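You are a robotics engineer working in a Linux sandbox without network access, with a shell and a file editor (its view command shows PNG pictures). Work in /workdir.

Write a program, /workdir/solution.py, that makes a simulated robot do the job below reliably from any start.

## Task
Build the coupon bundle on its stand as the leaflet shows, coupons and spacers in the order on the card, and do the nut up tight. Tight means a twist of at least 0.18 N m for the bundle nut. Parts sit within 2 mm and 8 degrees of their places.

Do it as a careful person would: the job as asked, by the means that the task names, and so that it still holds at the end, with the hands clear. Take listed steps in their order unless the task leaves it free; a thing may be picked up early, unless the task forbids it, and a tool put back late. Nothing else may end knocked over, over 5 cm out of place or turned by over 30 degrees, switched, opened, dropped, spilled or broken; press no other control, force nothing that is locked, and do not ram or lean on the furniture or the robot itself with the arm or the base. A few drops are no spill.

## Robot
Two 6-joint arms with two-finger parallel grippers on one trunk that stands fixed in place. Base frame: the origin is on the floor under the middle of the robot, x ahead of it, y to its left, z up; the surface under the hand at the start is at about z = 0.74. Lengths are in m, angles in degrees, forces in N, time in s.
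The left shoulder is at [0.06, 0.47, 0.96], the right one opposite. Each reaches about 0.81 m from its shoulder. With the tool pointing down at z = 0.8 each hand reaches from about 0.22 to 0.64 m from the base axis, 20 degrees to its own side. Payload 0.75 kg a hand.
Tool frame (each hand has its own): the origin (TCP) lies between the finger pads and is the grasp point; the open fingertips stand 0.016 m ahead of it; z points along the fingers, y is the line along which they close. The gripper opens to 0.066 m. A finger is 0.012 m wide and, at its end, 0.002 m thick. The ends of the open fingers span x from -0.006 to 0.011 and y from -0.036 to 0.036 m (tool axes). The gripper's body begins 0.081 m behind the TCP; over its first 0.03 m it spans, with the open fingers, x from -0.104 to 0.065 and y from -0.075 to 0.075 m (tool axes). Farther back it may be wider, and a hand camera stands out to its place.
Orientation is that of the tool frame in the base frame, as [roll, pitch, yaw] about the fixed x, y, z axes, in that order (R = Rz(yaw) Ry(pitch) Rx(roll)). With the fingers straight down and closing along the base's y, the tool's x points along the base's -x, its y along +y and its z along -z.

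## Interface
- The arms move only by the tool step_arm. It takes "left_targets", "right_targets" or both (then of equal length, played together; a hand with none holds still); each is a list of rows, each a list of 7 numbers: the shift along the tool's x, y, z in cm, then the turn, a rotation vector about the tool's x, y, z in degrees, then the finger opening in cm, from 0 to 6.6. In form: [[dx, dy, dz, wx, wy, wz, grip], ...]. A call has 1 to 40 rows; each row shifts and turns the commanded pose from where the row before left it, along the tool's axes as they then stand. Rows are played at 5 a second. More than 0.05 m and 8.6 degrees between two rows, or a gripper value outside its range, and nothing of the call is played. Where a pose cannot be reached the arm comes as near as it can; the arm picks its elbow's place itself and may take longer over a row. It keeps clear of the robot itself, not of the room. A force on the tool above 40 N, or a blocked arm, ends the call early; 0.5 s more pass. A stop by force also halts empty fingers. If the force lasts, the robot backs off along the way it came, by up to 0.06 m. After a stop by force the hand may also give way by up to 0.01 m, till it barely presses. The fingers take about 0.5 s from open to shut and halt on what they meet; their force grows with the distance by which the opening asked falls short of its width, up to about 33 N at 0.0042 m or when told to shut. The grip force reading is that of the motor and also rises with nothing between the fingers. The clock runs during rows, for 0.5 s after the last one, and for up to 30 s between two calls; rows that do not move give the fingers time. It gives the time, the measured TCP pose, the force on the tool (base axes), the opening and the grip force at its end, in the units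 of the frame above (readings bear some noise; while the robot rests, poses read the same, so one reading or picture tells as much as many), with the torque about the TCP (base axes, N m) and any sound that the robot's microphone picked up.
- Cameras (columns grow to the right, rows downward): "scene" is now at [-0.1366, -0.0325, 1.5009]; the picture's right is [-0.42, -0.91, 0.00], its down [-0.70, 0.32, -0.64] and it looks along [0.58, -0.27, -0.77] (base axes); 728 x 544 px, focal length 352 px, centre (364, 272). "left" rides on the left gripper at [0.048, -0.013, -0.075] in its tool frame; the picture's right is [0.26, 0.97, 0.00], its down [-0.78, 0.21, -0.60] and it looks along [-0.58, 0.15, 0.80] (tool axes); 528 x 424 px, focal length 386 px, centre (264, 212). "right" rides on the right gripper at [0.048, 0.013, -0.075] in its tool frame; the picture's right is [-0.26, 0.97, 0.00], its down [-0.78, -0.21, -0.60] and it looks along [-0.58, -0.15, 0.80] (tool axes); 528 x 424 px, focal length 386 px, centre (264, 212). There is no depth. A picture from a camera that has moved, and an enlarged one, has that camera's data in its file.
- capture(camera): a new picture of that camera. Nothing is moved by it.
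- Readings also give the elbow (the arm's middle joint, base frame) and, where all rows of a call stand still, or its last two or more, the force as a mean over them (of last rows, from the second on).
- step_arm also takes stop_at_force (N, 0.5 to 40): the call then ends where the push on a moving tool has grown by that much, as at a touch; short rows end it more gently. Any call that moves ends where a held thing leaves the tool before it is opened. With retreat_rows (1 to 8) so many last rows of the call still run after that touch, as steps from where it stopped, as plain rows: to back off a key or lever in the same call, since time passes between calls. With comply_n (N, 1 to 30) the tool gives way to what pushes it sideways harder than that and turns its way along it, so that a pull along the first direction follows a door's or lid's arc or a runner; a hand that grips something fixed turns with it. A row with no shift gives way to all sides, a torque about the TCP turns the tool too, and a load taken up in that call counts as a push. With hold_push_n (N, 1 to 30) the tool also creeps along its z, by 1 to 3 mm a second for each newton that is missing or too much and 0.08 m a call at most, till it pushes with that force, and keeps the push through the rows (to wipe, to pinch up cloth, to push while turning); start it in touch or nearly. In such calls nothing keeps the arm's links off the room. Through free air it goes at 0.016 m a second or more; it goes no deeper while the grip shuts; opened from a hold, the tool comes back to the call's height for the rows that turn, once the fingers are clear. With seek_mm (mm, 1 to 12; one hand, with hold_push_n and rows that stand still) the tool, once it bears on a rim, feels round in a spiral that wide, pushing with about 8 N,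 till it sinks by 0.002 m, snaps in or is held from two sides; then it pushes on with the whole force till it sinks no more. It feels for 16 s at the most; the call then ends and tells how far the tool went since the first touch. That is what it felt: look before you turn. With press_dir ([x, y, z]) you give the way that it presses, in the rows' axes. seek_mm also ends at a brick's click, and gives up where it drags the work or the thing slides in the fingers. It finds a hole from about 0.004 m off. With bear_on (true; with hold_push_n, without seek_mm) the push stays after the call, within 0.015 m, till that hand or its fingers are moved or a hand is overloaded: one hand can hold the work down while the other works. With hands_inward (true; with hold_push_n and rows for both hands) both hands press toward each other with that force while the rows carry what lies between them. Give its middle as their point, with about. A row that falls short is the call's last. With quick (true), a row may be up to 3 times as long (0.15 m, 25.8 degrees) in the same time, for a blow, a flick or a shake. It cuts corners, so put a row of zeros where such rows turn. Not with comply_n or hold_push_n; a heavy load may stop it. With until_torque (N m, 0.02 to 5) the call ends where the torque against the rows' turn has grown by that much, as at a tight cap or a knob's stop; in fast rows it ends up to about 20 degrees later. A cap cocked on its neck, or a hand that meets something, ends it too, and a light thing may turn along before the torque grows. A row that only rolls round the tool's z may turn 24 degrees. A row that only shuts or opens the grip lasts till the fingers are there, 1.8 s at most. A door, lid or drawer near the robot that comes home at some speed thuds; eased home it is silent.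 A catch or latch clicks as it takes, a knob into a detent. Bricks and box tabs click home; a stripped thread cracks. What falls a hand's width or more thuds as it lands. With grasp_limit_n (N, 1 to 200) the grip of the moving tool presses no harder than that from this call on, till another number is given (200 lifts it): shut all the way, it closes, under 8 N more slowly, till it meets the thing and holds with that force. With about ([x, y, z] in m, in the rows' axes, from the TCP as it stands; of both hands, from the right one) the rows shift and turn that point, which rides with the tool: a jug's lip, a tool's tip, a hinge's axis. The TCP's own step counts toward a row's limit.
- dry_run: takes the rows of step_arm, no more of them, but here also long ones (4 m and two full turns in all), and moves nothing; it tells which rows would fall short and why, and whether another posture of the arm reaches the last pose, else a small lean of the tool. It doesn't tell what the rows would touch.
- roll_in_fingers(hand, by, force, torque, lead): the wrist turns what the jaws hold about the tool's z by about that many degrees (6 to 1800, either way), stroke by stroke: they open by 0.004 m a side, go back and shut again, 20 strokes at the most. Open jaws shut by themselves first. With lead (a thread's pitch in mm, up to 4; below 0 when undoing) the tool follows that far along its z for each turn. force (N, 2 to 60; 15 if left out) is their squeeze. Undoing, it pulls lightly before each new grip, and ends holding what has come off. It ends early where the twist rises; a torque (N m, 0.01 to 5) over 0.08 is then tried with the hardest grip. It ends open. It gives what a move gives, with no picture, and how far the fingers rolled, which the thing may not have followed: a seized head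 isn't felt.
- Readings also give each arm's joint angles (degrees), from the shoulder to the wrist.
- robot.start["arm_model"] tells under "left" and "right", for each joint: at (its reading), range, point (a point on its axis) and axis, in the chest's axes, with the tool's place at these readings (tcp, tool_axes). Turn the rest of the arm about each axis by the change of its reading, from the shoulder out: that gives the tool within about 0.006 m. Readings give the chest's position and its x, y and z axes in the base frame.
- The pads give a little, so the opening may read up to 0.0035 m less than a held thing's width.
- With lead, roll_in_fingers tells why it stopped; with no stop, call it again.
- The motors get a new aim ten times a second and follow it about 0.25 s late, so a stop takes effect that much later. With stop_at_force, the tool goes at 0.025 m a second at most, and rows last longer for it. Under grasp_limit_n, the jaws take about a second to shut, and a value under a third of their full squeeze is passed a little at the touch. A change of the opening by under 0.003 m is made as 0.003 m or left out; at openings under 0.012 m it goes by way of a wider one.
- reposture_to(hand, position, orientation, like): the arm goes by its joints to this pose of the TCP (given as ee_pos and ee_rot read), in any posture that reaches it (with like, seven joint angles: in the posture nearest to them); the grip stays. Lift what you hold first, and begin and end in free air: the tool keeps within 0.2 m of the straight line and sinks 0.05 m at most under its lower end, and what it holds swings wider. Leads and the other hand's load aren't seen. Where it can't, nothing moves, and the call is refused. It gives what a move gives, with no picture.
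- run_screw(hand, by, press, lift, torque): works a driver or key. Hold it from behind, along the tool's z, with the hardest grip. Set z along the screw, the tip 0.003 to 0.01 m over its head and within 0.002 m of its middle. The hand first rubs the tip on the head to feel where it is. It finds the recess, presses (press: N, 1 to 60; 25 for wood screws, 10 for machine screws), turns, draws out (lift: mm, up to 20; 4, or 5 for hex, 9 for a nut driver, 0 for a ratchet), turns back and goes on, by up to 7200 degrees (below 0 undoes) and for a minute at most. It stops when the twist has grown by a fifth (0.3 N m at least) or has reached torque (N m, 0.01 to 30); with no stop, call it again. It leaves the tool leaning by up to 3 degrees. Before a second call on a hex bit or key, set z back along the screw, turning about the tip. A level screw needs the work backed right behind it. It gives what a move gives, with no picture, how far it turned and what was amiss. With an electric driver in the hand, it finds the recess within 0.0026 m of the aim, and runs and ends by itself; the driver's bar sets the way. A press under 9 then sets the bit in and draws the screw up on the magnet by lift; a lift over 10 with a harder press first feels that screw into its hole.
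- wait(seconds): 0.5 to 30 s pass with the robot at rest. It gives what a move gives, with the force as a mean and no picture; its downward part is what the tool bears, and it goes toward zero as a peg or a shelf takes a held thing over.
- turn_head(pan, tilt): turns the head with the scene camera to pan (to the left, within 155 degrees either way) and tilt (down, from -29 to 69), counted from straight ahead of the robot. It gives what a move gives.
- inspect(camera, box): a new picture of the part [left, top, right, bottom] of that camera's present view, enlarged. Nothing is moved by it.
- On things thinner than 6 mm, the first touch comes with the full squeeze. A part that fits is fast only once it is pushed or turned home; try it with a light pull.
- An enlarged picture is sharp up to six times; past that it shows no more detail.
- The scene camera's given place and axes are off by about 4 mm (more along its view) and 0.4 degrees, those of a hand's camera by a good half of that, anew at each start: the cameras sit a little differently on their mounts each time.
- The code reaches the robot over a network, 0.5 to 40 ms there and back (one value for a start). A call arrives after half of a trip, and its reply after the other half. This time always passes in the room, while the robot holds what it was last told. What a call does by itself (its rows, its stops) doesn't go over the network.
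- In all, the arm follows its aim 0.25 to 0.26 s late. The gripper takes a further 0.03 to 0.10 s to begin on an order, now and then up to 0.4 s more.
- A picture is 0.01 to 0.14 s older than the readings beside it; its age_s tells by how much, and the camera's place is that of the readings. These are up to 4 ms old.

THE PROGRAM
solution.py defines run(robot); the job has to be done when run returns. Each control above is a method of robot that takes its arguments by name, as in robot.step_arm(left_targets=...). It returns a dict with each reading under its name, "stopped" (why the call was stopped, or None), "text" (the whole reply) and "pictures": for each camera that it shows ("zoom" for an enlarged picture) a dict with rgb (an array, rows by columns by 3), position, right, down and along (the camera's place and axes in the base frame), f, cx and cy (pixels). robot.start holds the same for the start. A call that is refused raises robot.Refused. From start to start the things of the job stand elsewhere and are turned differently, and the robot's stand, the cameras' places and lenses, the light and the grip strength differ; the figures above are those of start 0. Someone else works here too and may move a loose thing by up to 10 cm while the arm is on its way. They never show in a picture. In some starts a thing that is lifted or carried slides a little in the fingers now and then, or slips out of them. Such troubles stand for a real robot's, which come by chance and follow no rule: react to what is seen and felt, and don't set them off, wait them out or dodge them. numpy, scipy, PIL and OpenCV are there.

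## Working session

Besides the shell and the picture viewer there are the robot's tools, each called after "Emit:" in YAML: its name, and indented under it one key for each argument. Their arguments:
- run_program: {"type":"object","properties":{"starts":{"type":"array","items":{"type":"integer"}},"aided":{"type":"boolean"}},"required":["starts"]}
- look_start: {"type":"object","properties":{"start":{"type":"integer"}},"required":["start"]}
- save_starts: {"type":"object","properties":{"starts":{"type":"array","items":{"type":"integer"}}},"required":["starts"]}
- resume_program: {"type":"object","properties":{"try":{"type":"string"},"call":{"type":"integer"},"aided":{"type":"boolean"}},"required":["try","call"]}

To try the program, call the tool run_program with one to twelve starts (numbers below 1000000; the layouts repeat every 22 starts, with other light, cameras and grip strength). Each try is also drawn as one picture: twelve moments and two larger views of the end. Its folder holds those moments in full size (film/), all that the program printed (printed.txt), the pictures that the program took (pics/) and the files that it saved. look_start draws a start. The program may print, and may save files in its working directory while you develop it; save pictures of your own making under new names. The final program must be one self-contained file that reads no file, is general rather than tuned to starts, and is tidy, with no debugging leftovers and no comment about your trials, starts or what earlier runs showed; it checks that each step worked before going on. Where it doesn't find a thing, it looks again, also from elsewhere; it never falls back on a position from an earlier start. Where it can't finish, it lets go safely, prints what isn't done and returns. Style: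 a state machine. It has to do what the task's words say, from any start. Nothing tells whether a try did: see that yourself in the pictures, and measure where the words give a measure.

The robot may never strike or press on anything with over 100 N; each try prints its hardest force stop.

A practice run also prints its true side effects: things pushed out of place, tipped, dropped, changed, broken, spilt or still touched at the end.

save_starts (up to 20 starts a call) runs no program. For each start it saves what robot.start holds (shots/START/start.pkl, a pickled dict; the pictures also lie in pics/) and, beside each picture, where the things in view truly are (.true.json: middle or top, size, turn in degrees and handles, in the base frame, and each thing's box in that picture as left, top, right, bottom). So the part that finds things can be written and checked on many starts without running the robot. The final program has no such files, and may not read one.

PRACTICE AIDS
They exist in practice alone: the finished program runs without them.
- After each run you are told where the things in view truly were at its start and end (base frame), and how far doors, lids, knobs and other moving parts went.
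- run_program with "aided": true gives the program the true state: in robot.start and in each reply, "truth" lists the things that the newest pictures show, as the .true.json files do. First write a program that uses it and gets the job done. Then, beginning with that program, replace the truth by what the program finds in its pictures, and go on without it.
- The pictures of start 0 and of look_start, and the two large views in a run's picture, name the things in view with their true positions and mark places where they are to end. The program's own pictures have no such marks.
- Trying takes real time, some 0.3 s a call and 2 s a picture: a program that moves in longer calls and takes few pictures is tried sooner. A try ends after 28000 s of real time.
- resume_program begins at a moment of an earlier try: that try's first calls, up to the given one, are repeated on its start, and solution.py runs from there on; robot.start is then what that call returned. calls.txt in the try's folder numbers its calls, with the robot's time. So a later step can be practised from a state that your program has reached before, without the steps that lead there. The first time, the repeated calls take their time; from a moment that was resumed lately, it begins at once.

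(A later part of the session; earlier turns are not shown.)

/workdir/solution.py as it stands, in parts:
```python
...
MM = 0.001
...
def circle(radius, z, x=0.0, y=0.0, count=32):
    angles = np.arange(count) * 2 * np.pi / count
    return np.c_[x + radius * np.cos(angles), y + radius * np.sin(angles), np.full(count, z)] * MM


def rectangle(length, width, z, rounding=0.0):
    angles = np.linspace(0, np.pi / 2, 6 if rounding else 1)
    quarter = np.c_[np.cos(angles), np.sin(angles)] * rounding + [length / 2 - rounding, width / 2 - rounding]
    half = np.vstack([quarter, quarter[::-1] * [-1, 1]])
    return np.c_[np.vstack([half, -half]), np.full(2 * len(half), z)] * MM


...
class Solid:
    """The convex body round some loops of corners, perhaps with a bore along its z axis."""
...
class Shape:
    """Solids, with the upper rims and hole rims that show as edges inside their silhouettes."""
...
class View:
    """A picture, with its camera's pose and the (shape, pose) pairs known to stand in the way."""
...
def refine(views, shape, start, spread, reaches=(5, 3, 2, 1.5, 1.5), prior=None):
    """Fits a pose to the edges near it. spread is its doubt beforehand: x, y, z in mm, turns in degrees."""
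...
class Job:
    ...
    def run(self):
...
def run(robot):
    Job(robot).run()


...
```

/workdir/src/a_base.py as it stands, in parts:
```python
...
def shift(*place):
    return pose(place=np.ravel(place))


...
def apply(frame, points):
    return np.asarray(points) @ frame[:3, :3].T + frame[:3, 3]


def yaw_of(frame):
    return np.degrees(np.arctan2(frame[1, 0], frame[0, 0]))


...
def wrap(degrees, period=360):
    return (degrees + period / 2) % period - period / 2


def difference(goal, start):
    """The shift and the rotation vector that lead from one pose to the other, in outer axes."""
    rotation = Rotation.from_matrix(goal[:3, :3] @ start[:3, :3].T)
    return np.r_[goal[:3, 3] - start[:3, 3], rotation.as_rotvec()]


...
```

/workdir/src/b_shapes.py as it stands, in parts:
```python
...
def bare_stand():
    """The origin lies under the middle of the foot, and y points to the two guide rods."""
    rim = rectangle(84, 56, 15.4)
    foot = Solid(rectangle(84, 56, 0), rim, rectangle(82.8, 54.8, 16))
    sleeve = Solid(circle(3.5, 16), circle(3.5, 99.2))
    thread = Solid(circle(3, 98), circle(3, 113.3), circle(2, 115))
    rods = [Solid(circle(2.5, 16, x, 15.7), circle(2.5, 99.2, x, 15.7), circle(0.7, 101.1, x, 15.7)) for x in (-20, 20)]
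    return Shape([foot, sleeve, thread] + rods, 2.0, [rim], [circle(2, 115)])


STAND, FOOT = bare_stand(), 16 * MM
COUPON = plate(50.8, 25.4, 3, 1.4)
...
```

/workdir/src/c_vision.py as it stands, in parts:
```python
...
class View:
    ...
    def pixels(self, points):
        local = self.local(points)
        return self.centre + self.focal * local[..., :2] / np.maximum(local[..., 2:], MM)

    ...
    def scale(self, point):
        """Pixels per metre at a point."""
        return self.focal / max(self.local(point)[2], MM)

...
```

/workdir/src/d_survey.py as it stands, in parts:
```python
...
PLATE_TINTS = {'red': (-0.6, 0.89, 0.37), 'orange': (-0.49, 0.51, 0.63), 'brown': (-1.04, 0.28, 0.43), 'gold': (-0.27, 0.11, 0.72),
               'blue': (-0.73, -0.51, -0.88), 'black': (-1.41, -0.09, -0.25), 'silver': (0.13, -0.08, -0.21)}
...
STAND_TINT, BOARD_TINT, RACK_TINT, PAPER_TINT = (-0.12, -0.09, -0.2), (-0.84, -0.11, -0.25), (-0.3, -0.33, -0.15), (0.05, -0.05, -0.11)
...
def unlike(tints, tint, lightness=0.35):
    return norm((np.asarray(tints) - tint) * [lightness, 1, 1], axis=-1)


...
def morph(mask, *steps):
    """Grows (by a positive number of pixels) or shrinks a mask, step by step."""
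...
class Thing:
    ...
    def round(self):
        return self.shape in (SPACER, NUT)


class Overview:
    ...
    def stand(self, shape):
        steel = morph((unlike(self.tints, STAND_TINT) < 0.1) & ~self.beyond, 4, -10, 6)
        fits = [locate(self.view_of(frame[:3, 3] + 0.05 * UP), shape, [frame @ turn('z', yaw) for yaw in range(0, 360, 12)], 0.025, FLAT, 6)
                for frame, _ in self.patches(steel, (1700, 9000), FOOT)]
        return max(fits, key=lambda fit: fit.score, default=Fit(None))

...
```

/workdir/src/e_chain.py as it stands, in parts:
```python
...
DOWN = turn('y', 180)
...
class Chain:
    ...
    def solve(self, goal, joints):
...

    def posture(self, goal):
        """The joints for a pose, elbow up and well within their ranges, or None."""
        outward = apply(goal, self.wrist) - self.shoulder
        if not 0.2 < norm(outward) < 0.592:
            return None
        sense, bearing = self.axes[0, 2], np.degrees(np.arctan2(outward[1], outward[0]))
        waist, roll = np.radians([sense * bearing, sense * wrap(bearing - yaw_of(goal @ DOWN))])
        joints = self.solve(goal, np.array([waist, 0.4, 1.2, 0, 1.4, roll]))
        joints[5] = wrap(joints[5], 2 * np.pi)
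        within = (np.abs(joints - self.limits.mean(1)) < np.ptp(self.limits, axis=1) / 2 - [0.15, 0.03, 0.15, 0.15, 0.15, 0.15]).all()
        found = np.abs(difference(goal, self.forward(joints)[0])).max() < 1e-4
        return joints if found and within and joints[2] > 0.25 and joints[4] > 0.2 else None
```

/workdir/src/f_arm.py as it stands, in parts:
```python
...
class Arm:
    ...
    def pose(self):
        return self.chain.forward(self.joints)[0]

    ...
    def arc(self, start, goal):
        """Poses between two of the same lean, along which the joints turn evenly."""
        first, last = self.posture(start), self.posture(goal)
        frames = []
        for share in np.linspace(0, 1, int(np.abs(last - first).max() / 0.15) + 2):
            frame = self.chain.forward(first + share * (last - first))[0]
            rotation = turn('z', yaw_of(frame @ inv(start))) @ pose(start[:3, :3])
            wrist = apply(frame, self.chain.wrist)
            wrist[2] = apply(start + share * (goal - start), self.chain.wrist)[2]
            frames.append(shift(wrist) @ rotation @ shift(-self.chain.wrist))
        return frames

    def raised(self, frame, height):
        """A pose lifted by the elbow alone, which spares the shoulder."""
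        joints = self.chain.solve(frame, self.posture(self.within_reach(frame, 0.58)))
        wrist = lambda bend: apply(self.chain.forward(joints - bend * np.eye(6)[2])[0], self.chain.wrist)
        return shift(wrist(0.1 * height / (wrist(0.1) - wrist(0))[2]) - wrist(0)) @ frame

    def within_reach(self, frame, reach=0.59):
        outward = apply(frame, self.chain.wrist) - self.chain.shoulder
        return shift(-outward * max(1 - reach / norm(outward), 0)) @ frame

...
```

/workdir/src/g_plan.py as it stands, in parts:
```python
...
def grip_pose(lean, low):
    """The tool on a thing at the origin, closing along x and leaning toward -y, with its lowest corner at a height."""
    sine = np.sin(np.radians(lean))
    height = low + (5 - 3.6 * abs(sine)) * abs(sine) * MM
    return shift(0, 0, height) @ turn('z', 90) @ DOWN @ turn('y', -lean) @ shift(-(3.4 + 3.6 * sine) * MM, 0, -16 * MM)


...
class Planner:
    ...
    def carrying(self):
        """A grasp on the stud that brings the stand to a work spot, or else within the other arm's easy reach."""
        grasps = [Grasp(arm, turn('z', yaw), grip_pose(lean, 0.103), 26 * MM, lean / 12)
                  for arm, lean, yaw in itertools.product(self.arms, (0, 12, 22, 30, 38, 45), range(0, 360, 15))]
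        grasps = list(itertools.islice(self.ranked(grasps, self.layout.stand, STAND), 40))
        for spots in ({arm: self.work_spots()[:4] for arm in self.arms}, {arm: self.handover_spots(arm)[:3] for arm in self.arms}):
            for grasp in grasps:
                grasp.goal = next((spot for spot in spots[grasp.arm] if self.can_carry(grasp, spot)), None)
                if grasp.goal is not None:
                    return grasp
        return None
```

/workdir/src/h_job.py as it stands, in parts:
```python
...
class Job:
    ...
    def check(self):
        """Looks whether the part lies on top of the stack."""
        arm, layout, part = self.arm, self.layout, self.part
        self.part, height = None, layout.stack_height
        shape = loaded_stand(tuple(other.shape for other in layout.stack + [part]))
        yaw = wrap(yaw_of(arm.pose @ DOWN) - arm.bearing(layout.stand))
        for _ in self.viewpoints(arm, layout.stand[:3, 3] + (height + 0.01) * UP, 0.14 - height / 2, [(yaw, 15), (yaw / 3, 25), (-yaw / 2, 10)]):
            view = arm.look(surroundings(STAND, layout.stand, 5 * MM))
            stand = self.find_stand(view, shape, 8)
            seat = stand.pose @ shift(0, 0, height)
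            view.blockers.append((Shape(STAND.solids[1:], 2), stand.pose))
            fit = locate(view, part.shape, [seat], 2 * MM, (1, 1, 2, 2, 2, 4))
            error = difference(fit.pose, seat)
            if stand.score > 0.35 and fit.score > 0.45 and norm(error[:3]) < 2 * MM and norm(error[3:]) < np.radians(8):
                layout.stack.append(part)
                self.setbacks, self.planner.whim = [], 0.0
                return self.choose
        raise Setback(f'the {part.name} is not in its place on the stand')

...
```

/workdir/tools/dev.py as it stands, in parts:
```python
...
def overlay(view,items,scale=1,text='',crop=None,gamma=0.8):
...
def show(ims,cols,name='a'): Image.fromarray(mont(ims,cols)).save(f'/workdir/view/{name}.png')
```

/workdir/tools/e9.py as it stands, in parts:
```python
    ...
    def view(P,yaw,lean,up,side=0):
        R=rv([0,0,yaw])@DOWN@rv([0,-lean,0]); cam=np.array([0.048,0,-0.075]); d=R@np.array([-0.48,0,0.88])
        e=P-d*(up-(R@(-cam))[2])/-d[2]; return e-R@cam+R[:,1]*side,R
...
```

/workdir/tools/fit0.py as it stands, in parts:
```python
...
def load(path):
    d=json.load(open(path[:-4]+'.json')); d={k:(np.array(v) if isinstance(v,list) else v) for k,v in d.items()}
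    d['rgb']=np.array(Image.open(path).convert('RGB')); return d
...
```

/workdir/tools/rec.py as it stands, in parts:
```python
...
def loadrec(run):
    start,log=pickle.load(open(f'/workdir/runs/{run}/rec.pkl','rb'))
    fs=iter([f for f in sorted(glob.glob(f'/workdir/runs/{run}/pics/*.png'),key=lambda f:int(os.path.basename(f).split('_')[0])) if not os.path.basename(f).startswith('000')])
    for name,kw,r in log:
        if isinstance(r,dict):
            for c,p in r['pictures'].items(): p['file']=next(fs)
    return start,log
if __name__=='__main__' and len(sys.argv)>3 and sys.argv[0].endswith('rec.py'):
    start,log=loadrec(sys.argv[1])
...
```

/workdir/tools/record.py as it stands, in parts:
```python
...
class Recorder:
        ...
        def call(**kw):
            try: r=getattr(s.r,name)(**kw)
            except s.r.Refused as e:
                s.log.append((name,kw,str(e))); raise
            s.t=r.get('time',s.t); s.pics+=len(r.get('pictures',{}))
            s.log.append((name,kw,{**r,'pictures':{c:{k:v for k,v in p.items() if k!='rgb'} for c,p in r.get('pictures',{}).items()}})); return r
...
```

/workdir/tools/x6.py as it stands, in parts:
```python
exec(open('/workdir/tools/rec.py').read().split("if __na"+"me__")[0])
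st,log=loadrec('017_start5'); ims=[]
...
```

```bash
cd /workdir && cat > tools/pics.py <<'E'
"""pics.py RUN call... : shows the pictures of these calls"""
exec(open('/workdir/tools/rec.py').read().split("if __name__")[0])
start,log=loadrec(sys.argv[1]); ims=[]
for c in sys.argv[2:]:
    for p in log[int(c)-1][2]['pictures'].values():
        im=np.array(Image.open(p['file']).convert('RGB')); im=(255*(im/255.)**0.8).astype(np.uint8); im=cv2.resize(im,(528,424)).copy(); cv2.putText(im,c,(3,12),0,.42,(255,255,0)); ims.append(im)
show(ims,min(3,len(ims)))
E
python3 tools/pics.py 018_start7 112 133 135 137 100 101
```

```text
(no output)
```

View /workdir/view/a.png

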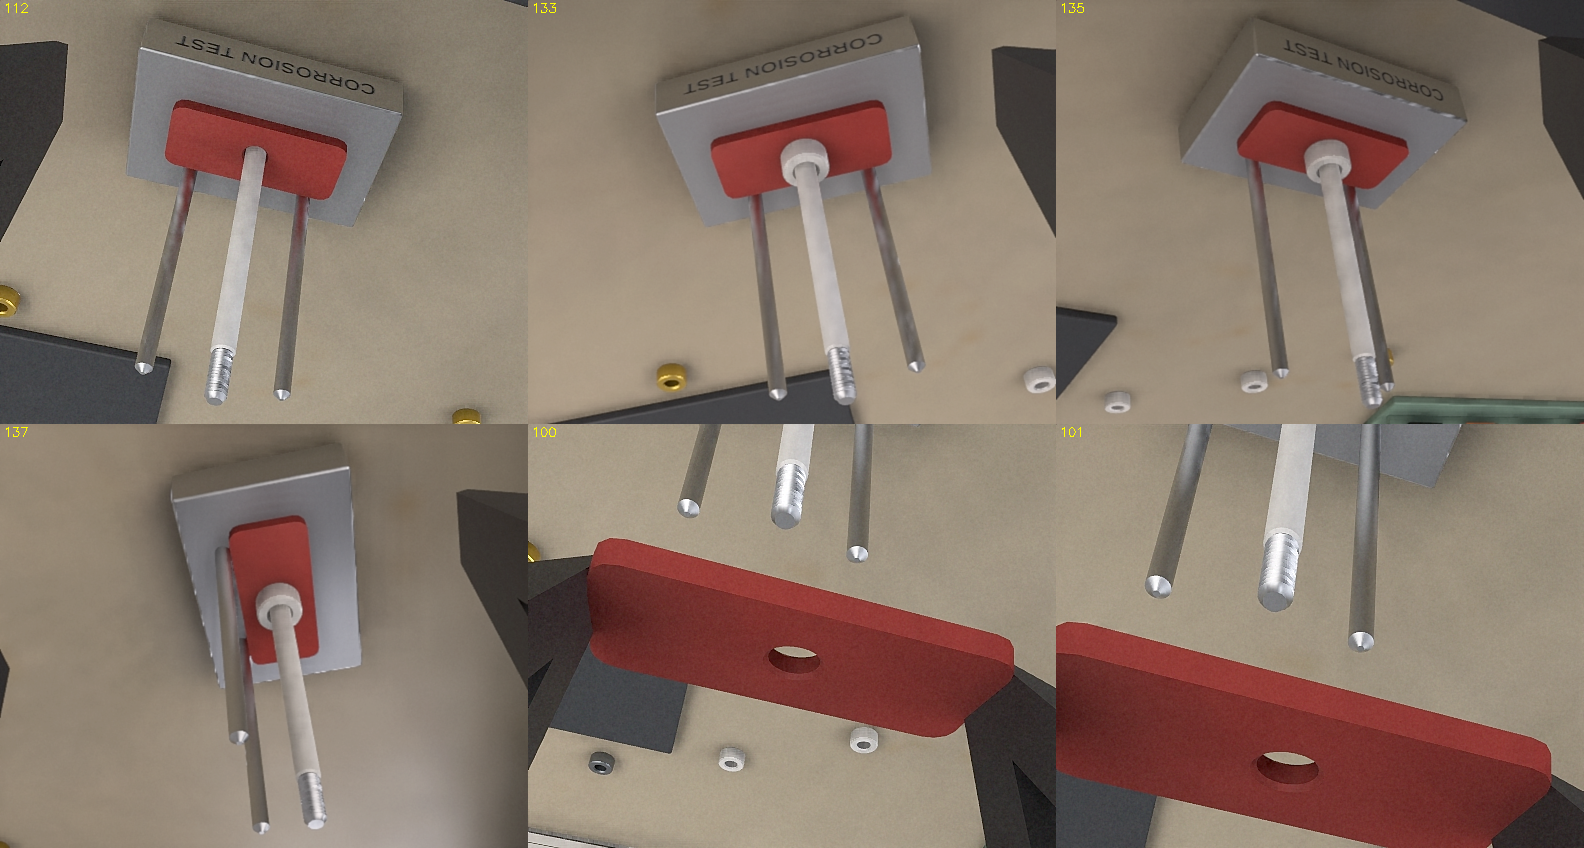

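```bash
cd /workdir && python3 - <<'E'
exec(open('/workdir/tools/rec.py').read().split("if __name__")[0])
for run in('018_start7','018_start21','015_start7'):
    start,log=loadrec(run); last={}
    for n,k,r in log:
        if isinstance(r,dict):
            for t in r.get('truth',[]) or []:
                m=t.get('middle')
                if t['name']=='coupon stand': st=t
                if m and m[0]<.33 and abs(m[1])<.06 and .755<m[2]<.83: last[(t['name'],round(m[2],3))]=t
    print(run,{k:v for k,v in st.items() if k!='box'})
    for k,t in sorted(last.items(),key=lambda e:e[0][1]): print('  ',t['name'],t['middle'],t.get('size'))
E
python3 tools/pics.py 018_start7 64 66 71
```

```text
018_start7 {'name': 'coupon stand', 'centre': [0.293, 0.0, 0.798], 'size': [0.084, 0.056, 0.116], 'yaw': -90.0, 'tilt': 0, 'foot_top_z': [0.74, 0.856]}
018_start21 {'name': 'coupon stand', 'centre': [0.271, -0.042, 0.798], 'size': [0.084, 0.056, 0.116], 'yaw': -90.0, 'tilt': 0, 'foot_top_z': [0.74, 0.856]}
015_start7 {'name': 'coupon stand', 'centre': [0.311, 0.003, 0.798], 'size': [0.084, 0.056, 0.116], 'yaw': -90.0, 'tilt': 0, 'foot_top_z': [0.74, 0.856]}
```

View /workdir/view/a.png

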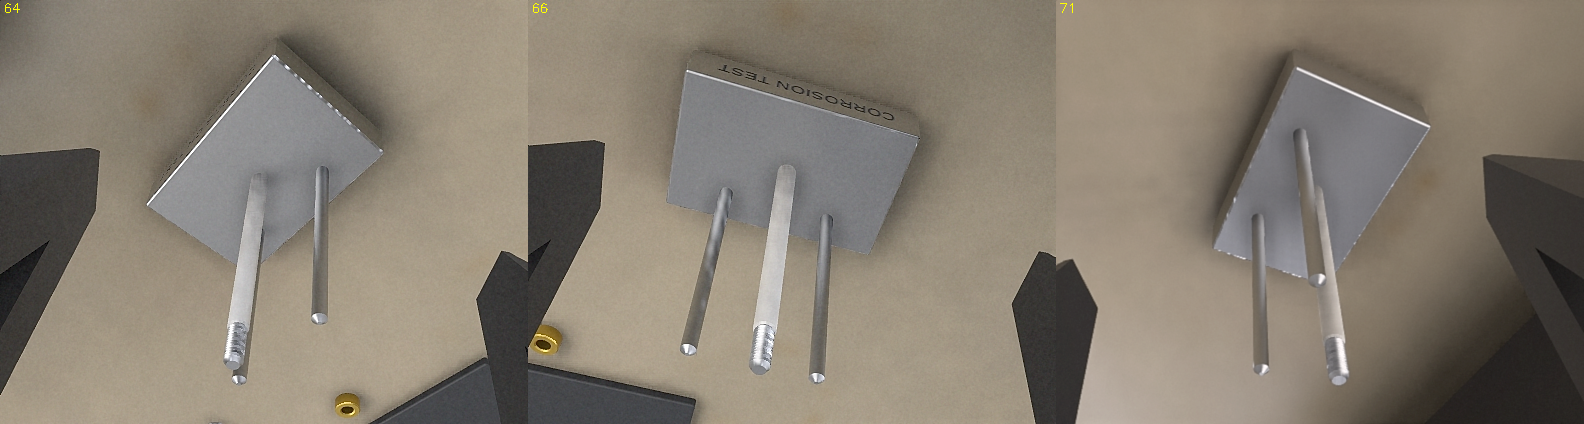

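```bash
cd /workdir && cat > tools/replay.py <<'E'
"""replay.py RUN t0 t1 [filter] : draws the fits of a try"""
exec(open('/workdir/tools/rec.py').read().split("if __name__")[0])
import io
SHAPES={k:v for k,v in list(globals().items()) if isinstance(v,Shape)}
def _solid(c,b): return Solid(c,bore=b/MM)
class Load(pickle.Unpickler):
    def persistent_load(s,k): return None if k=='robot' else globals()[k[6:]] if k.startswith('class ') else SHAPES.get(k)
def view_of(f):
    p=f['pic']; return View({**p,'rgb':np.array(Image.open(p['file']).convert('RGB'))},f['camera'],f['blockers'])
def old_fits(run):
    class End(BaseException): pass
    start,log=loadrec(run)
    class Replay:
        class Refused(Exception): pass
        i=0;t=0
        def __getattr__(s,name):
            def call(**kw):
                if s.i>=len(log): raise End
                n,k,r=log[s.i]; s.i+=1
                if n!=name: raise End
                s.t=r.get('time',s.t)
                return {**r,'pictures':{c:{**p,'rgb':np.array(Image.open(p['file']).convert('RGB'))} for c,p in r['pictures'].items()}}
            return call
    G={'__name__':'sol'}; exec(open(f'/workdir/runs/{run}/solution.py').read().split('import pickle, traceback')[0],G); rp=Replay(); rp.start=start; F=[]; old=G['locate']
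    names={id(v):k for k,v in G.items() if isinstance(v,G['Shape'])}
    conv=lambda o:SHAPES[names[id(o)]] if id(o) in names else Shape([Solid(s.corners,bore=s.bore/MM) for s in o.solids],o.spacing/MM,o.rims,o.holes)
    def locate(view,shape,guesses,*a,**k):
        f=old(view,shape,guesses,*a,**k); fr=sys._getframe(1)
        if not isinstance(fr.f_locals.get('self'),G['Overview']): F.append(dict(t=rp.t,call=rp.i,shape=conv(shape),guesses=guesses[:1],pose=f.pose,score=f.score,camera=view.camera,blockers=[(conv(s),p) for s,p in view.blockers],by=fr.f_code.co_name+'<'+fr.f_back.f_code.co_name,args=a))
        return f
    G['locate']=locate
    try: G['Job'](rp).run()
    except BaseException as e: pass
    return F
def fits_of(run):
    try: F=Load(open(f'/workdir/runs/{run}/fits.pkl','rb')).load()
    except Exception: F=old_fits(run)
    start,log=loadrec(run)
    for f in F: f['pic']=list(log[f['call']-1][2]['pictures'].values())[0]; f['run']=run
    return F
if __name__=='__main__' and sys.argv[0].endswith('replay.py'):
    key=sys.argv[4] if len(sys.argv)>4 else ''
    F=[f for f in fits_of(sys.argv[1]) if float(sys.argv[2])<=f['t']<=float(sys.argv[3]) and any(k in f['by'] for k in key.split(','))][:20]
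    sc=0.75 if len(F)>9 else 1
    show([overlay(v:=view_of(f),[(f['shape'],f['pose'])],sc*528/v.size[0],f"{f['t']} {f['by']} {f['score']:.2f}") for f in F],4 if len(F)>9 else min(3,len(F)))
E
cat > tools/cal_stand2.py <<'E'
exec(open('/workdir/tools/replay.py').read())
F=[f for run in('018_start7','018_start21','018_start17') for f in fits_of(run) if f['by']=='find_stand<sight_stand']
V=[view_of(f) for f in F]; P=[f['pose'] for f in F]; print(len(F))
names='h ch sr stop tr top tch tc rx ry rr rtop rtip rt'.split()
x=np.array([18,0.6,3.5,100.2,3,116,1.7,2,20,15.7,2.5,100.2,102.1,0.7])
def make(x):
    h,ch,sr,stop,tr,top,tch,tc,rx,ry,rr,rtop,rtip,rt=x
    rim=rectangle(84,56,h-ch); foot=Solid(rectangle(84,56,0),rim,rectangle(84-2*ch,56-2*ch,h))
    sleeve=Solid(circle(sr,h),circle(sr,stop)); thread=Solid(circle(tr,stop-1),circle(tr,top-tch),circle(tc,top))
    rods=[Solid(circle(rr,h,s,ry),circle(rr,rtop,s,ry),circle(rt,rtip,s,ry)) for s in(-rx,rx)]
    return Shape([foot,sleeve,thread]+rods,1.0,[rim],[circle(tc,top)])
def total(x,keep=False):
    S=make(x); fs=[refine([v],S,p,(10,10,10,3,3,5),(3,2,1.5,1.5) if keep else(1.5,1.5)) for v,p in zip(V,P)]
    if keep: P[:]=[f.pose for f in fs]
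    return np.mean([f.score for f in fs])
x0=x.copy(); x0[[0,3,5,11,12]]=[16,99.2,115,99.2,101.1]; total(x0,True); print('old',total(x0,True))
total(x,True); print('new',total(x,True))
for rnd in range(2):
  for i,n in enumerate(names):
    if n=='top': continue
    d=[.5,.25,.15,.5,.15,0,.4,.25,.15,.15,.15,.6,.5,.3][i]
    s=[total(x+k*d*np.eye(len(x))[i]) for k in(-2,-1,0,1,2)]
    k=int(np.argmax(s)); x[i]+=(k-2)*d; total(x,True); print(n,round(x[i],2),np.round(s,3))
E
time python3 tools/cal_stand2.py
```

```text
Not done: the stand is not found. Not on the stand: white spacer, orange coupon, gold spacer, brown coupon, gold spacer, gold coupon, white spacer, blue coupon, grey spacer, black coupon, grey spacer, silver coupon, white spacer, red end plate. The nut is not tight.
Not done: the stand is not found. Not on the stand: white spacer, orange coupon, gold spacer, brown coupon, gold spacer, gold coupon, white spacer, blue coupon, grey spacer, black coupon, grey spacer, silver coupon, white spacer, red end plate. The nut is not tight.
28
old 0.7433190744755906
new 0.6400491100892381
h 17.0 [0.694 0.66  0.641 0.632 0.615]
ch 1.1 [0.68  0.694 0.706 0.716 0.72 ]
sr 3.5 [0.651 0.695 0.721 0.698 0.657]
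stop 100.2 [0.718 0.719 0.721 0.72  0.719]
tr 3.0 [0.708 0.715 0.721 0.716 0.706]
tch 1.7 [0.715 0.719 0.721 0.72  0.719]
tc 2.0 [0.702 0.713 0.721 0.705 0.69 ]
rx 20.15 [0.658 0.697 0.721 0.724 0.702]
ry 15.7 [0.672 0.706 0.724 0.723 0.702]
rr 2.5 [0.62  0.686 0.724 0.692 0.625]
rtop 100.2 [0.718 0.719 0.724 0.714 0.701]
rtip 102.1 [0.722 0.723 0.724 0.717 0.712]
rt 0.7 [0.723 0.724 0.724 0.722 0.716]
h 17.0 [0.678 0.718 0.724 0.709 0.674]
ch 1.1 [0.714 0.722 0.724 0.719 0.707]
sr 3.5 [0.651 0.696 0.724 0.702 0.658]
stop 100.2 [0.721 0.723 0.724 0.724 0.722]
tr 3.0 [0.711 0.718 0.724 0.72  0.71 ]
tch 1.7 [0.717 0.723 0.724 0.723 0.722]
tc 2.0 [0.707 0.717 0.724 0.709 0.697]
rx 20.15 [0.694 0.721 0.724 0.705 0.669]
ry 15.7 [0.672 0.706 0.724 0.723 0.702]
rr 2.5 [0.62  0.686 0.724 0.692 0.625]
rtop 100.2 [0.718 0.719 0.724 0.714 0.701]
rtip 102.1 [0.722 0.723 0.724 0.717 0.712]
rt 0.7 [0.723 0.724 0.724 0.722 0.716]
real	2m9.627s
user	2m21.603s
sys	0m2.925s
```

```bash
cd /workdir && cat > tools/x8.py <<'E'
exec(open('/workdir/tools/replay.py').read())
start,log=loadrec('018_start7')
ims=[]
for c,box in((112,(130,0,410,130)),(133,(120,0,400,130)),(137,(150,10,430,140)),(66,(150,30,430,160))):
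    p=list(log[c-1][2]['pictures'].values())[0]; im=Image.open(p['file']).convert('RGB'); k=im.size[0]/528
    im=np.array(im.crop([b*k for b in box]).resize((840,390),Image.BICUBIC)); ims.append((255*(im/255.)**0.7).astype(np.uint8))
show(ims,2)
for n,k,r in log[::-1]:
    if isinstance(r,dict) and r.get('truth'):
        T=[t for t in r['truth'] if t['centre'][0]<.32 and abs(t['centre'][1])<.05]
        if len(T)>2: print(T); break
E
python3 tools/x8.py
```

```text
[{'name': 'coupon stand', 'centre': [0.293, 0.0, 0.798], 'size': [0.084, 0.056, 0.116], 'yaw': -90.0, 'tilt': 0, 'foot_top_z': [0.74, 0.856]}, {'name': 'end plate', 'centre': [0.293, 0.0, 0.76], 'size': [0.058, 0.025, 0.004], 'yaw': 90.0, 'tilt': 0, 'foot_top_z': [0.758, 0.762]}, {'name': 'plastic spacer', 'centre': [0.293, 0.0, 0.766], 'size': [0.015, 0.015, 0.008], 'yaw': -22.0, 'tilt': 0, 'foot_top_z': [0.762, 0.77]}]
```

View /workdir/view/a.png

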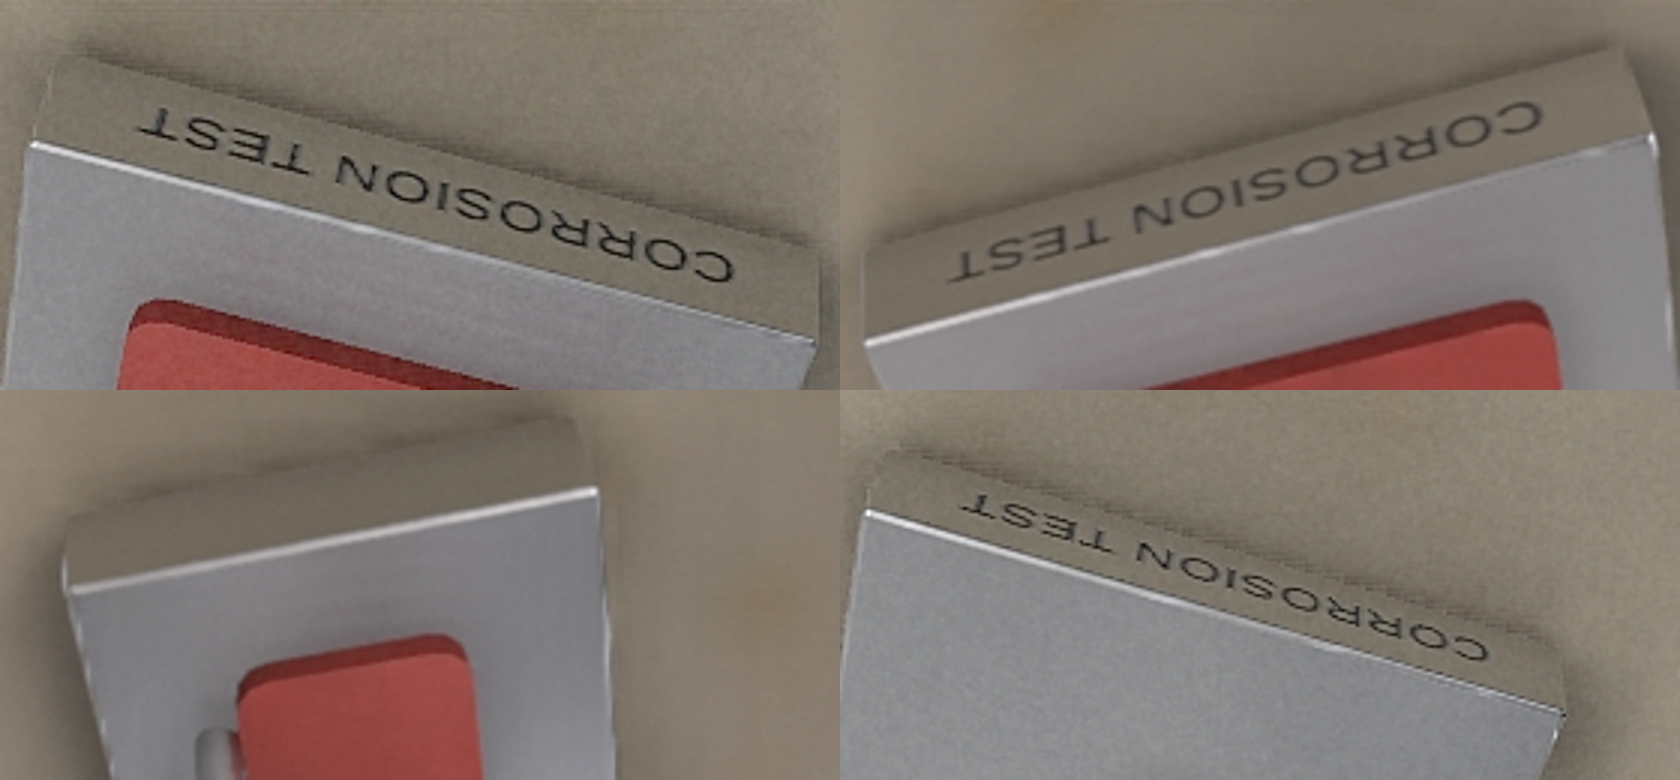

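```bash
cd /workdir && cat > tools/cal_stand2.py <<'E'
exec(open('/workdir/tools/replay.py').read())
F=[f for run in('018_start7','018_start21','018_start17') for f in fits_of(run) if f['by']=='find_stand<sight_stand']
V=[view_of(f) for f in F]; P=[f['pose']@shift(0,0,-.002) for f in F]; print(len(F))
names='L W z0 ch sr stop tr tch tc rx ry rr rtop rtip rt'.split()
k=98/99
x=np.array([84*k,56*k,2,0.6,3.5,18+83.2*k,3,1.7,2,20*k,15.7*k,2.5,18+83.2*k,18+85.1*k,0.7])
def make(x):
    L,W,z0,ch,sr,stop,tr,tch,tc,rx,ry,rr,rtop,rtip,rt=x; h,top=18,116
    rim=rectangle(L,W,h-ch); foot=Solid(rectangle(L,W,z0),rim,rectangle(L-2*ch,W-2*ch,h))
    sleeve=Solid(circle(sr,h),circle(sr,stop)); thread=Solid(circle(tr,stop-1),circle(tr,top-tch),circle(tc,top))
    rods=[Solid(circle(rr,h,s,ry),circle(rr,rtop,s,ry),circle(rt,rtip,s,ry)) for s in(-rx,rx)]
    return Shape([foot,sleeve,thread]+rods,1.0,[rim],[circle(tc,top)])
def total(x,keep=False):
    S=make(x); fs=[refine([v],S,p,(10,10,10,3,3,5),(3,2,1.5,1.5) if keep else(1.5,1.5)) for v,p in zip(V,P)]
    if keep: P[:]=[f.pose for f in fs]
    return np.mean([f.score for f in fs])
total(x,True); print('new',total(x,True))
D=[.25,.25,.6,.25,.08,.5,.1,.4,.15,.1,.1,.08,.4,.4,.2]
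for rnd in range(2):
  for i,n in enumerate(names):
    d=D[i]
    s=[total(x+k*d*np.eye(len(x))[i]) for k in(-2,-1,0,1,2)]
    k=int(np.argmax(s)); x[i]+=(k-2)*d; total(x,True); print(n,round(x[i],2),np.round(s,3))
S=make(x); show([overlay(v,[(S,p)],1.5) for v,p in list(zip(V,P))[::7]],2)
E
time python3 tools/cal_stand2.py | grep -v "Not done"
```

```text
28
new 0.7343970276821054
L 83.15 [0.715 0.729 0.734 0.73  0.717]
W 55.43 [0.722 0.734 0.735 0.718 0.693]
z0 2.0 [0.698 0.717 0.734 0.726 0.7  ]
ch 0.85 [0.704 0.721 0.735 0.735 0.726]
sr 3.42 [0.721 0.736 0.735 0.719 0.694]
stop 100.86 [0.733 0.734 0.736 0.736 0.735]
tr 3.0 [0.729 0.734 0.736 0.733 0.726]
tch 1.7 [0.728 0.734 0.736 0.735 0.734]
tc 1.85 [0.729 0.736 0.736 0.725 0.713]
rx 19.9 [0.695 0.72  0.736 0.74  0.731]
ry 15.54 [0.713 0.731 0.74  0.74  0.729]
rr 2.5 [0.71  0.737 0.74  0.719 0.683]
rtop 100.36 [0.733 0.737 0.74  0.733 0.72 ]
rtip 102.24 [0.738 0.739 0.74  0.734 0.728]
rt 0.5 [0.739 0.74  0.74  0.738 0.735]
L 83.4 [0.722 0.732 0.74  0.742 0.733]
W 55.43 [0.714 0.731 0.742 0.736 0.712]
z0 2.0 [0.71  0.731 0.742 0.721 0.698]
ch 0.85 [0.727 0.741 0.742 0.729 0.707]
sr 3.5 [0.701 0.726 0.742 0.742 0.726]
stop 100.36 [0.742 0.743 0.742 0.741 0.74 ]
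tr 3.0 [0.736 0.741 0.743 0.74  0.733]
tch 1.7 [0.735 0.741 0.743 0.742 0.741]
tc 1.85 [0.733 0.738 0.743 0.743 0.732]
rx 19.9 [0.71  0.732 0.743 0.739 0.722]
ry 15.64 [0.713 0.733 0.743 0.744 0.735]
rr 2.5 [0.712 0.739 0.744 0.724 0.688]
rtop 100.36 [0.736 0.74  0.744 0.735 0.722]
rtip 102.24 [0.742 0.742 0.744 0.741 0.733]
rt 0.7 [0.742 0.743 0.744 0.745 0.742]
real	2m26.283s
user	2m37.124s
sys	0m2.966s
```

```bash
cd /workdir && python3 - <<'E'
import re
def sub(f,a,b):
    s=open(f).read(); assert s.count(a)==1,(f,a,s.count(a)); open(f,'w').write(s.replace(a,b))
sub('src/b_shapes.py','''    """The origin lies under the middle of the foot, and y points to the two guide rods."""
    rim = rectangle(84, 56, 15.4)
    foot = Solid(rectangle(84, 56, 0), rim, rectangle(82.8, 54.8, 16))
    sleeve = Solid(circle(3.5, 16), circle(3.5, 99.2))
    thread = Solid(circle(3, 98), circle(3, 113.3), circle(2, 115))
    rods = [Solid(circle(2.5, 16, x, 15.7), circle(2.5, 99.2, x, 15.7), circle(0.7, 101.1, x, 15.7)) for x in (-20, 20)]
    return Shape([foot, sleeve, thread] + rods, 2.0, [rim], [circle(2, 115)])


STAND, FOOT = bare_stand(), 16 * MM''','''    """The origin lies on the table under the middle of the foot, and y points to the two guide rods."""
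    rim = rectangle(83.7, 55.6, 17.2)
    foot = Solid(rectangle(83.7, 55.6, 2), rim, rectangle(82.1, 54, 18))
    sleeve = Solid(circle(3.5, 18), circle(3.5, 100.6))
    thread = Solid(circle(3, 99), circle(3, 114.6), circle(1.9, 116.3))
    rods = [Solid(circle(2.5, 18, x, 15.7), circle(2.5, 100.6, x, 15.7), circle(0.7, 102.5, x, 15.7)) for x in (-20, 20)]
    return Shape([foot, sleeve, thread] + rods, 2.0, [rim], [circle(1.9, 116.3)])


STAND, FOOT = bare_stand(), 18 * MM''')
sub('src/g_plan.py','grip_pose(lean, 0.103)','grip_pose(lean, 0.105)')
sub('src/e_chain.py','''    def posture(self, goal):
        """The joints for a pose, elbow up and well within their ranges, or None."""
        outward = apply(goal, self.wrist) - self.shoulder
        if not 0.2 < norm(outward) < 0.592:
            return None
        sense, bearing = self.axes[0, 2], np.degrees(np.arctan2(outward[1], outward[0]))
        waist, roll = np.radians([sense * bearing, sense * wrap(bearing - yaw_of(goal @ DOWN))])
        joints = self.solve(goal, np.array([waist, 0.4, 1.2, 0, 1.4, roll]))
        joints[5] = wrap(joints[5], 2 * np.pi)
''','''    def inverse(self, goal):
        """The joints for a pose, with the elbow up."""
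        outward = apply(goal, self.wrist) - self.shoulder
        sense, bearing = self.axes[0, 2], np.degrees(np.arctan2(outward[1], outward[0]))
        waist, roll = np.radians([sense * bearing, sense * wrap(bearing - yaw_of(goal @ DOWN))])
        joints = self.solve(goal, np.array([waist, 0.4, 1.2, 0, 1.4, roll]))
        return np.r_[joints[:5], wrap(joints[5], 2 * np.pi)]

    def posture(self, goal):
        """The joints for a pose if they are well within their ranges, else None."""
        if not 0.2 < norm(apply(goal, self.wrist) - self.shoulder) < 0.592:
            return None
        joints = self.inverse(goal)
''')
sub('src/f_arm.py','first, last = self.posture(start), self.posture(goal)','first, last = self.chain.inverse(start), self.chain.inverse(goal)')
sub('src/f_arm.py','joints = self.chain.solve(frame, self.posture(self.within_reach(frame, 0.58)))','joints = self.chain.inverse(frame)')
sub('src/h_job.py','''            error = difference(fit.pose, seat)
            if stand.score > 0.35 and fit.score > 0.45 and norm(error[:3]) < 2 * MM and norm(error[3:]) < np.radians(8):''','''            error = difference(fit.pose, seat)
            sideways = norm(view.pixels(fit.pose[:3, 3]) - view.pixels(seat[:3, 3])) / view.scale(seat[:3, 3])
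            if stand.score > 0.35 and fit.score > 0.45 and sideways < 1.8 * MM and norm(error[3:]) < np.radians(8):''')
sub('src/d_survey.py','''        steel = morph((unlike(self.tints, STAND_TINT) < 0.1) & ~self.beyond, 4, -10, 6)
''','''        steel = unlike(self.tints, STAND_TINT) < 0.1
        red = (unlike(self.tints, PLATE_TINTS['red']) < 0.2) & morph(morph(steel, -3), 30)
        steel = morph((steel | red) & ~self.beyond, 4, -10, 6)
''')
E
grep -n "upper = " src/h_job.py; python3 tools/build.py record
```

```text
347:        upper = [layout.stand[:3, 3] + (x, y, z) for x in (-0.035, 0.035) for y in (-0.035, 0.035) for z in (0.07, 0.12)]
1677 lines
```

Emit:
run_program:
  starts: [7,17,21,0]
  aided: true

```text
start 7: the program ran to its end; ended at 660 s after 422 calls; force stops 0; side effects: cb nut is still touched; picture: runs/019_start7/film.png
truly, at the start (base frame, m): coupon stand middle [0.335, 0.129, 0.798], turned -30.0 degrees; end plate middle [0.616, 0.242, 0.756], turned 10.0 degrees; plastic spacer middle [0.396, -0.171, 0.744], turned 21.0 degrees; copper coupon middle [0.53, 0.271, 0.756], turned 11.0 degrees; brass spacer middle [0.435, -0.091, 0.744], turned -150.0 degrees; bronze coupon middle [0.592, 0.372, 0.756], turned 13.0 degrees; brass spacer middle [0.458, 0.148, 0.744], turned 63.0 degrees; brass coupon middle [0.521, 0.314, 0.756], turned 10.0 degrees; plastic spacer middle [0.553, 0.025, 0.744], turned 46.0 degrees; blued steel coupon middle [0.608, 0.286, 0.756], turned 12.0 degrees; steel spacer middle [0.445, -0.261, 0.744], turned 156.0 degrees; cast iron coupon middle [0.538, 0.227, 0.756], turned 9.0 degrees; steel spacer middle [0.589, -0.05, 0.744], turned 170.0 degrees; aluminium coupon middle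 [0.6, 0.329, 0.756], turned 11.0 degrees; end plate middle [0.513, 0.357, 0.756], turned 12.0 degrees; bundle nut middle [0.397, -0.232, 0.747], turned -70.0 degrees
truly, at the end (base frame, m): coupon stand middle [0.293, 0.001, 0.798], turned -90.0 degrees; end plate middle [0.293, 0.002, 0.76], turned 90.0 degrees; copper coupon middle [0.293, 0.001, 0.771], turned 90.0 degrees; bronze coupon middle [0.293, 0.001, 0.782], turned 90.0 degrees; brass spacer middle [0.293, 0.001, 0.788], turned 113.0 degrees; brass coupon middle [0.293, 0.001, 0.793], turned 90.0 degrees; blued steel coupon middle [0.293, 0.001, 0.804], turned 90.0 degrees; cast iron coupon middle [0.293, 0.001, 0.815], turned 90.0 degrees; aluminium coupon middle [0.293, 0.001, 0.826], turned 89.0 degrees; end plate middle [0.293, 0.001, 0.838], turned 89.0 degrees; bundle nut middle [0.292, 0.001, 0.869], turned -99.0 degrees; spacer board middle [0.51, -0.1, 0.743], turned -90.0 degrees; ribbed board middle [0.565, 0.3, 0.747], turned -79.0 degrees
stack 15 cpu 60 wall 1059

start 17: the program ran to its end; ended at 271 s after 233 calls; force stops 0; side effects: none; picture: runs/019_start17/film.png
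truly, at the start (base frame, m): coupon stand middle [0.585, -0.042, 0.798], turned -140.0 degrees; end plate middle [0.545, 0.157, 0.756], turned -17.0 degrees; plastic spacer middle [0.341, 0.007, 0.744], turned 150.0 degrees; copper coupon middle [0.48, 0.222, 0.756], turned -16.0 degrees; brass spacer middle [0.629, 0.067, 0.744], turned -21.0 degrees; bronze coupon middle [0.581, 0.284, 0.756], turned -14.0 degrees; brass spacer middle [0.593, -0.305, 0.744], turned -151.0 degrees; brass coupon middle [0.492, 0.264, 0.756], turned -17.0 degrees; plastic spacer middle [0.429, -0.065, 0.744], turned -166.0 degrees; blued steel coupon middle [0.557, 0.2, 0.756], turned -15.0 degrees; steel spacer middle [0.513, -0.326, 0.744], turned -155.0 degrees; cast iron coupon middle [0.468, 0.179, 0.756], turned -18.0 degrees; steel spacer middle [0.599, -0.126, 0.744], turned 143.0 degrees; aluminium coupon middle [0.569, 0.242, 0.756], turned -16.0 degrees; plastic spacer middle [0.47, -0.036, 0.744], turned -7.0 degrees; end plate middle [0.504, 0.306, 0.756], turned -15.0 degrees
truly, at the end (base frame, m): coupon stand middle [0.253, -0.003, 0.798], turned -90.0 degrees; end plate middle [0.253, -0.003, 0.76], turned 90.0 degrees; plastic spacer middle [0.252, -0.003, 0.766], turned -87.0 degrees; copper coupon middle [0.253, -0.003, 0.771], turned 90.0 degrees; brass spacer middle [0.688, 0.11, 0.744], turned -19.0 degrees; bronze coupon middle [0.581, 0.284, 0.756], turned -14.0 degrees; brass coupon middle [0.492, 0.264, 0.756], turned -17.0 degrees; blued steel coupon middle [0.557, 0.2, 0.756], turned -15.0 degrees; cast iron coupon middle [0.468, 0.179, 0.756], turned -18.0 degrees; aluminium coupon middle [0.569, 0.242, 0.756], turned -16.0 degrees; end plate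 middle [0.504, 0.306, 0.756], turned -15.0 degrees; bundle nut middle [0.645, -0.247, 0.747], turned 31.0 degrees
246 examine: the gold spacer is not where it was seen
254 survey: the stand is not found
256 survey: the stand is not found
258 survey: the stand is not found
260 survey: the stand is not found
262 survey: the stand is not found
265 survey: the stand is not found
267 survey: the stand is not found
269 survey: the stand is not found
Not done: the stand is not found. Not on the stand: gold spacer, brown coupon, gold spacer, gold coupon, white spacer, blue coupon, grey spacer, black coupon, grey spacer, silver coupon, white spacer, red end plate. The nut is not tight.
stack 3 cpu 40 wall 387

start 21: the program ran to its end; ended at 686 s after 420 calls; force stops 0; side effects: cb nut is still touched; picture: runs/019_start21/film.png
truly, at the start (base frame, m): coupon stand middle [0.48, 0.004, 0.798], turned 96.0 degrees; end plate middle [0.474, 0.099, 0.756], turned -10.0 degrees; plastic spacer middle [0.336, -0.08, 0.744], turned -95.0 degrees; copper coupon middle [0.402, 0.155, 0.756], turned -9.0 degrees; brass spacer middle [0.374, -0.041, 0.744], turned -171.0 degrees; bronze coupon middle [0.495, 0.229, 0.756], turned -7.0 degrees; brass spacer middle [0.324, -0.176, 0.744], turned -48.0 degrees; brass coupon middle [0.409, 0.198, 0.756], turned -10.0 degrees; plastic spacer middle [0.585, -0.242, 0.75], turned -113.0 degrees; blued steel coupon middle [0.481, 0.142, 0.756], turned -8.0 degrees; cast iron coupon middle [0.395, 0.112, 0.756], turned -11.0 degrees; steel spacer middle [0.323, 0.006, 0.744], turned 4.0 degrees; aluminium coupon middle [0.488, 0.186, 0.756], turned -9.0 degrees; plastic spacer middle [0.583, -0.071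, 0.744], turned -146.0 degrees; end plate middle [0.416, 0.242, 0.756], turned -8.0 degrees; bundle nut middle [0.593, 0.02, 0.747], turned 24.0 degrees
truly, at the end (base frame, m): coupon stand middle [0.271, -0.042, 0.798], turned -91.0 degrees; end plate middle [0.271, -0.042, 0.76], turned 89.0 degrees; copper coupon middle [0.272, -0.042, 0.771], turned 89.0 degrees; bronze coupon middle [0.271, -0.041, 0.782], turned -90.0 degrees; brass coupon middle [0.272, -0.042, 0.793], turned 89.0 degrees; plastic spacer middle [0.272, -0.042, 0.832], turned -115.0 degrees; blued steel coupon middle [0.272, -0.042, 0.804], turned 89.0 degrees; cast iron coupon middle [0.271, -0.042, 0.815], turned 88.0 degrees; aluminium coupon middle [0.271, -0.041, 0.826], turned 90.0 degrees; end plate middle [0.271, -0.042, 0.838], turned 89.0 degrees; bundle nut middle [0.27, -0.041, 0.868], turned 5.0 degrees; ribbed board middle [0.445, 0.17, 0.747], turned -99.0 degrees; spacer board middle [0.54, -0.221, 0.743], turned -100.0 degrees
stack 15 cpu 65 wall 1004

start 0: the program ran to its end; ended at 749 s after 510 calls; force stops 0; side effects: none; picture: runs/019_start0/film.png
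truly, at the start (base frame, m): coupon stand middle [0.556, -0.143, 0.798], turned -96.0 degrees; end plate middle [0.502, -0.029, 0.756], turned -21.0 degrees; plastic spacer middle [0.528, -0.273, 0.744], turned 36.0 degrees; copper coupon middle [0.441, 0.039, 0.756], turned -20.0 degrees; brass spacer middle [0.599, -0.239, 0.744], turned -172.0 degrees; bronze coupon middle [0.546, 0.095, 0.756], turned -18.0 degrees; brass spacer middle [0.344, -0.391, 0.75], turned -78.0 degrees; brass coupon middle [0.456, 0.08, 0.756], turned -21.0 degrees; blued steel coupon middle [0.517, 0.012, 0.756], turned -19.0 degrees; cast iron coupon middle [0.426, -0.002, 0.756], turned -22.0 degrees; steel spacer middle [0.6, -0.328, 0.744], turned -131.0 degrees; aluminium coupon middle [0.531, 0.053, 0.756], turned -20.0 degrees; plastic spacer middle [0.572, -0.434, 0.744], turned 132.0 degrees; end plate middle [0.471, 0.122, 0.756], turned -19.0 degrees; bundle nut middle [0.529, -0.631, 0.747], turned -117.0 degrees; spacer board middle [0.383, -0.333, 0.743], turned -125.0 degrees
truly, at the end (base frame, m): coupon stand middle [0.274, -0.013, 0.798], turned -90.0 degrees; end plate middle [0.274, -0.013, 0.76], turned -91.0 degrees; copper coupon middle [0.275, -0.013, 0.771], turned 90.0 degrees; bronze coupon middle [0.274, -0.013, 0.782], turned -90.0 degrees; brass coupon middle [0.275, -0.013, 0.793], turned 90.0 degrees; blued steel coupon middle [0.275, -0.013, 0.804], turned -90.0 degrees; cast iron coupon middle [0.274, -0.013, 0.815], turned -90.0 degrees; aluminium coupon middle [0.274, -0.013, 0.826], turned -90.0 degrees; end plate middle [0.274, -0.013, 0.838], turned 90.0 degrees; bundle nut middle [0.529, -0.63, 0.747], turned -120.0 degrees; spacer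 board middle [0.383, -0.333, 0.743], turned -125.0 degrees
89 fetch_stand: the left arm stopped: stopped in row 5 (left hand): the held thing left the tool; the commanded pose is now th
715 align: the stand is not where it was seen
729 survey: the stand is not found
732 survey: the stand is not found
734 survey: the stand is not found
737 survey: the stand is not found
739 survey: the stand is not found
742 survey: the stand is not found
744 survey: the stand is not found
747 survey: the stand is not found
Not done: the stand is not found. Not on the stand: -. The nut is not tight.
stack 15 cpu 75 wall 1096
```

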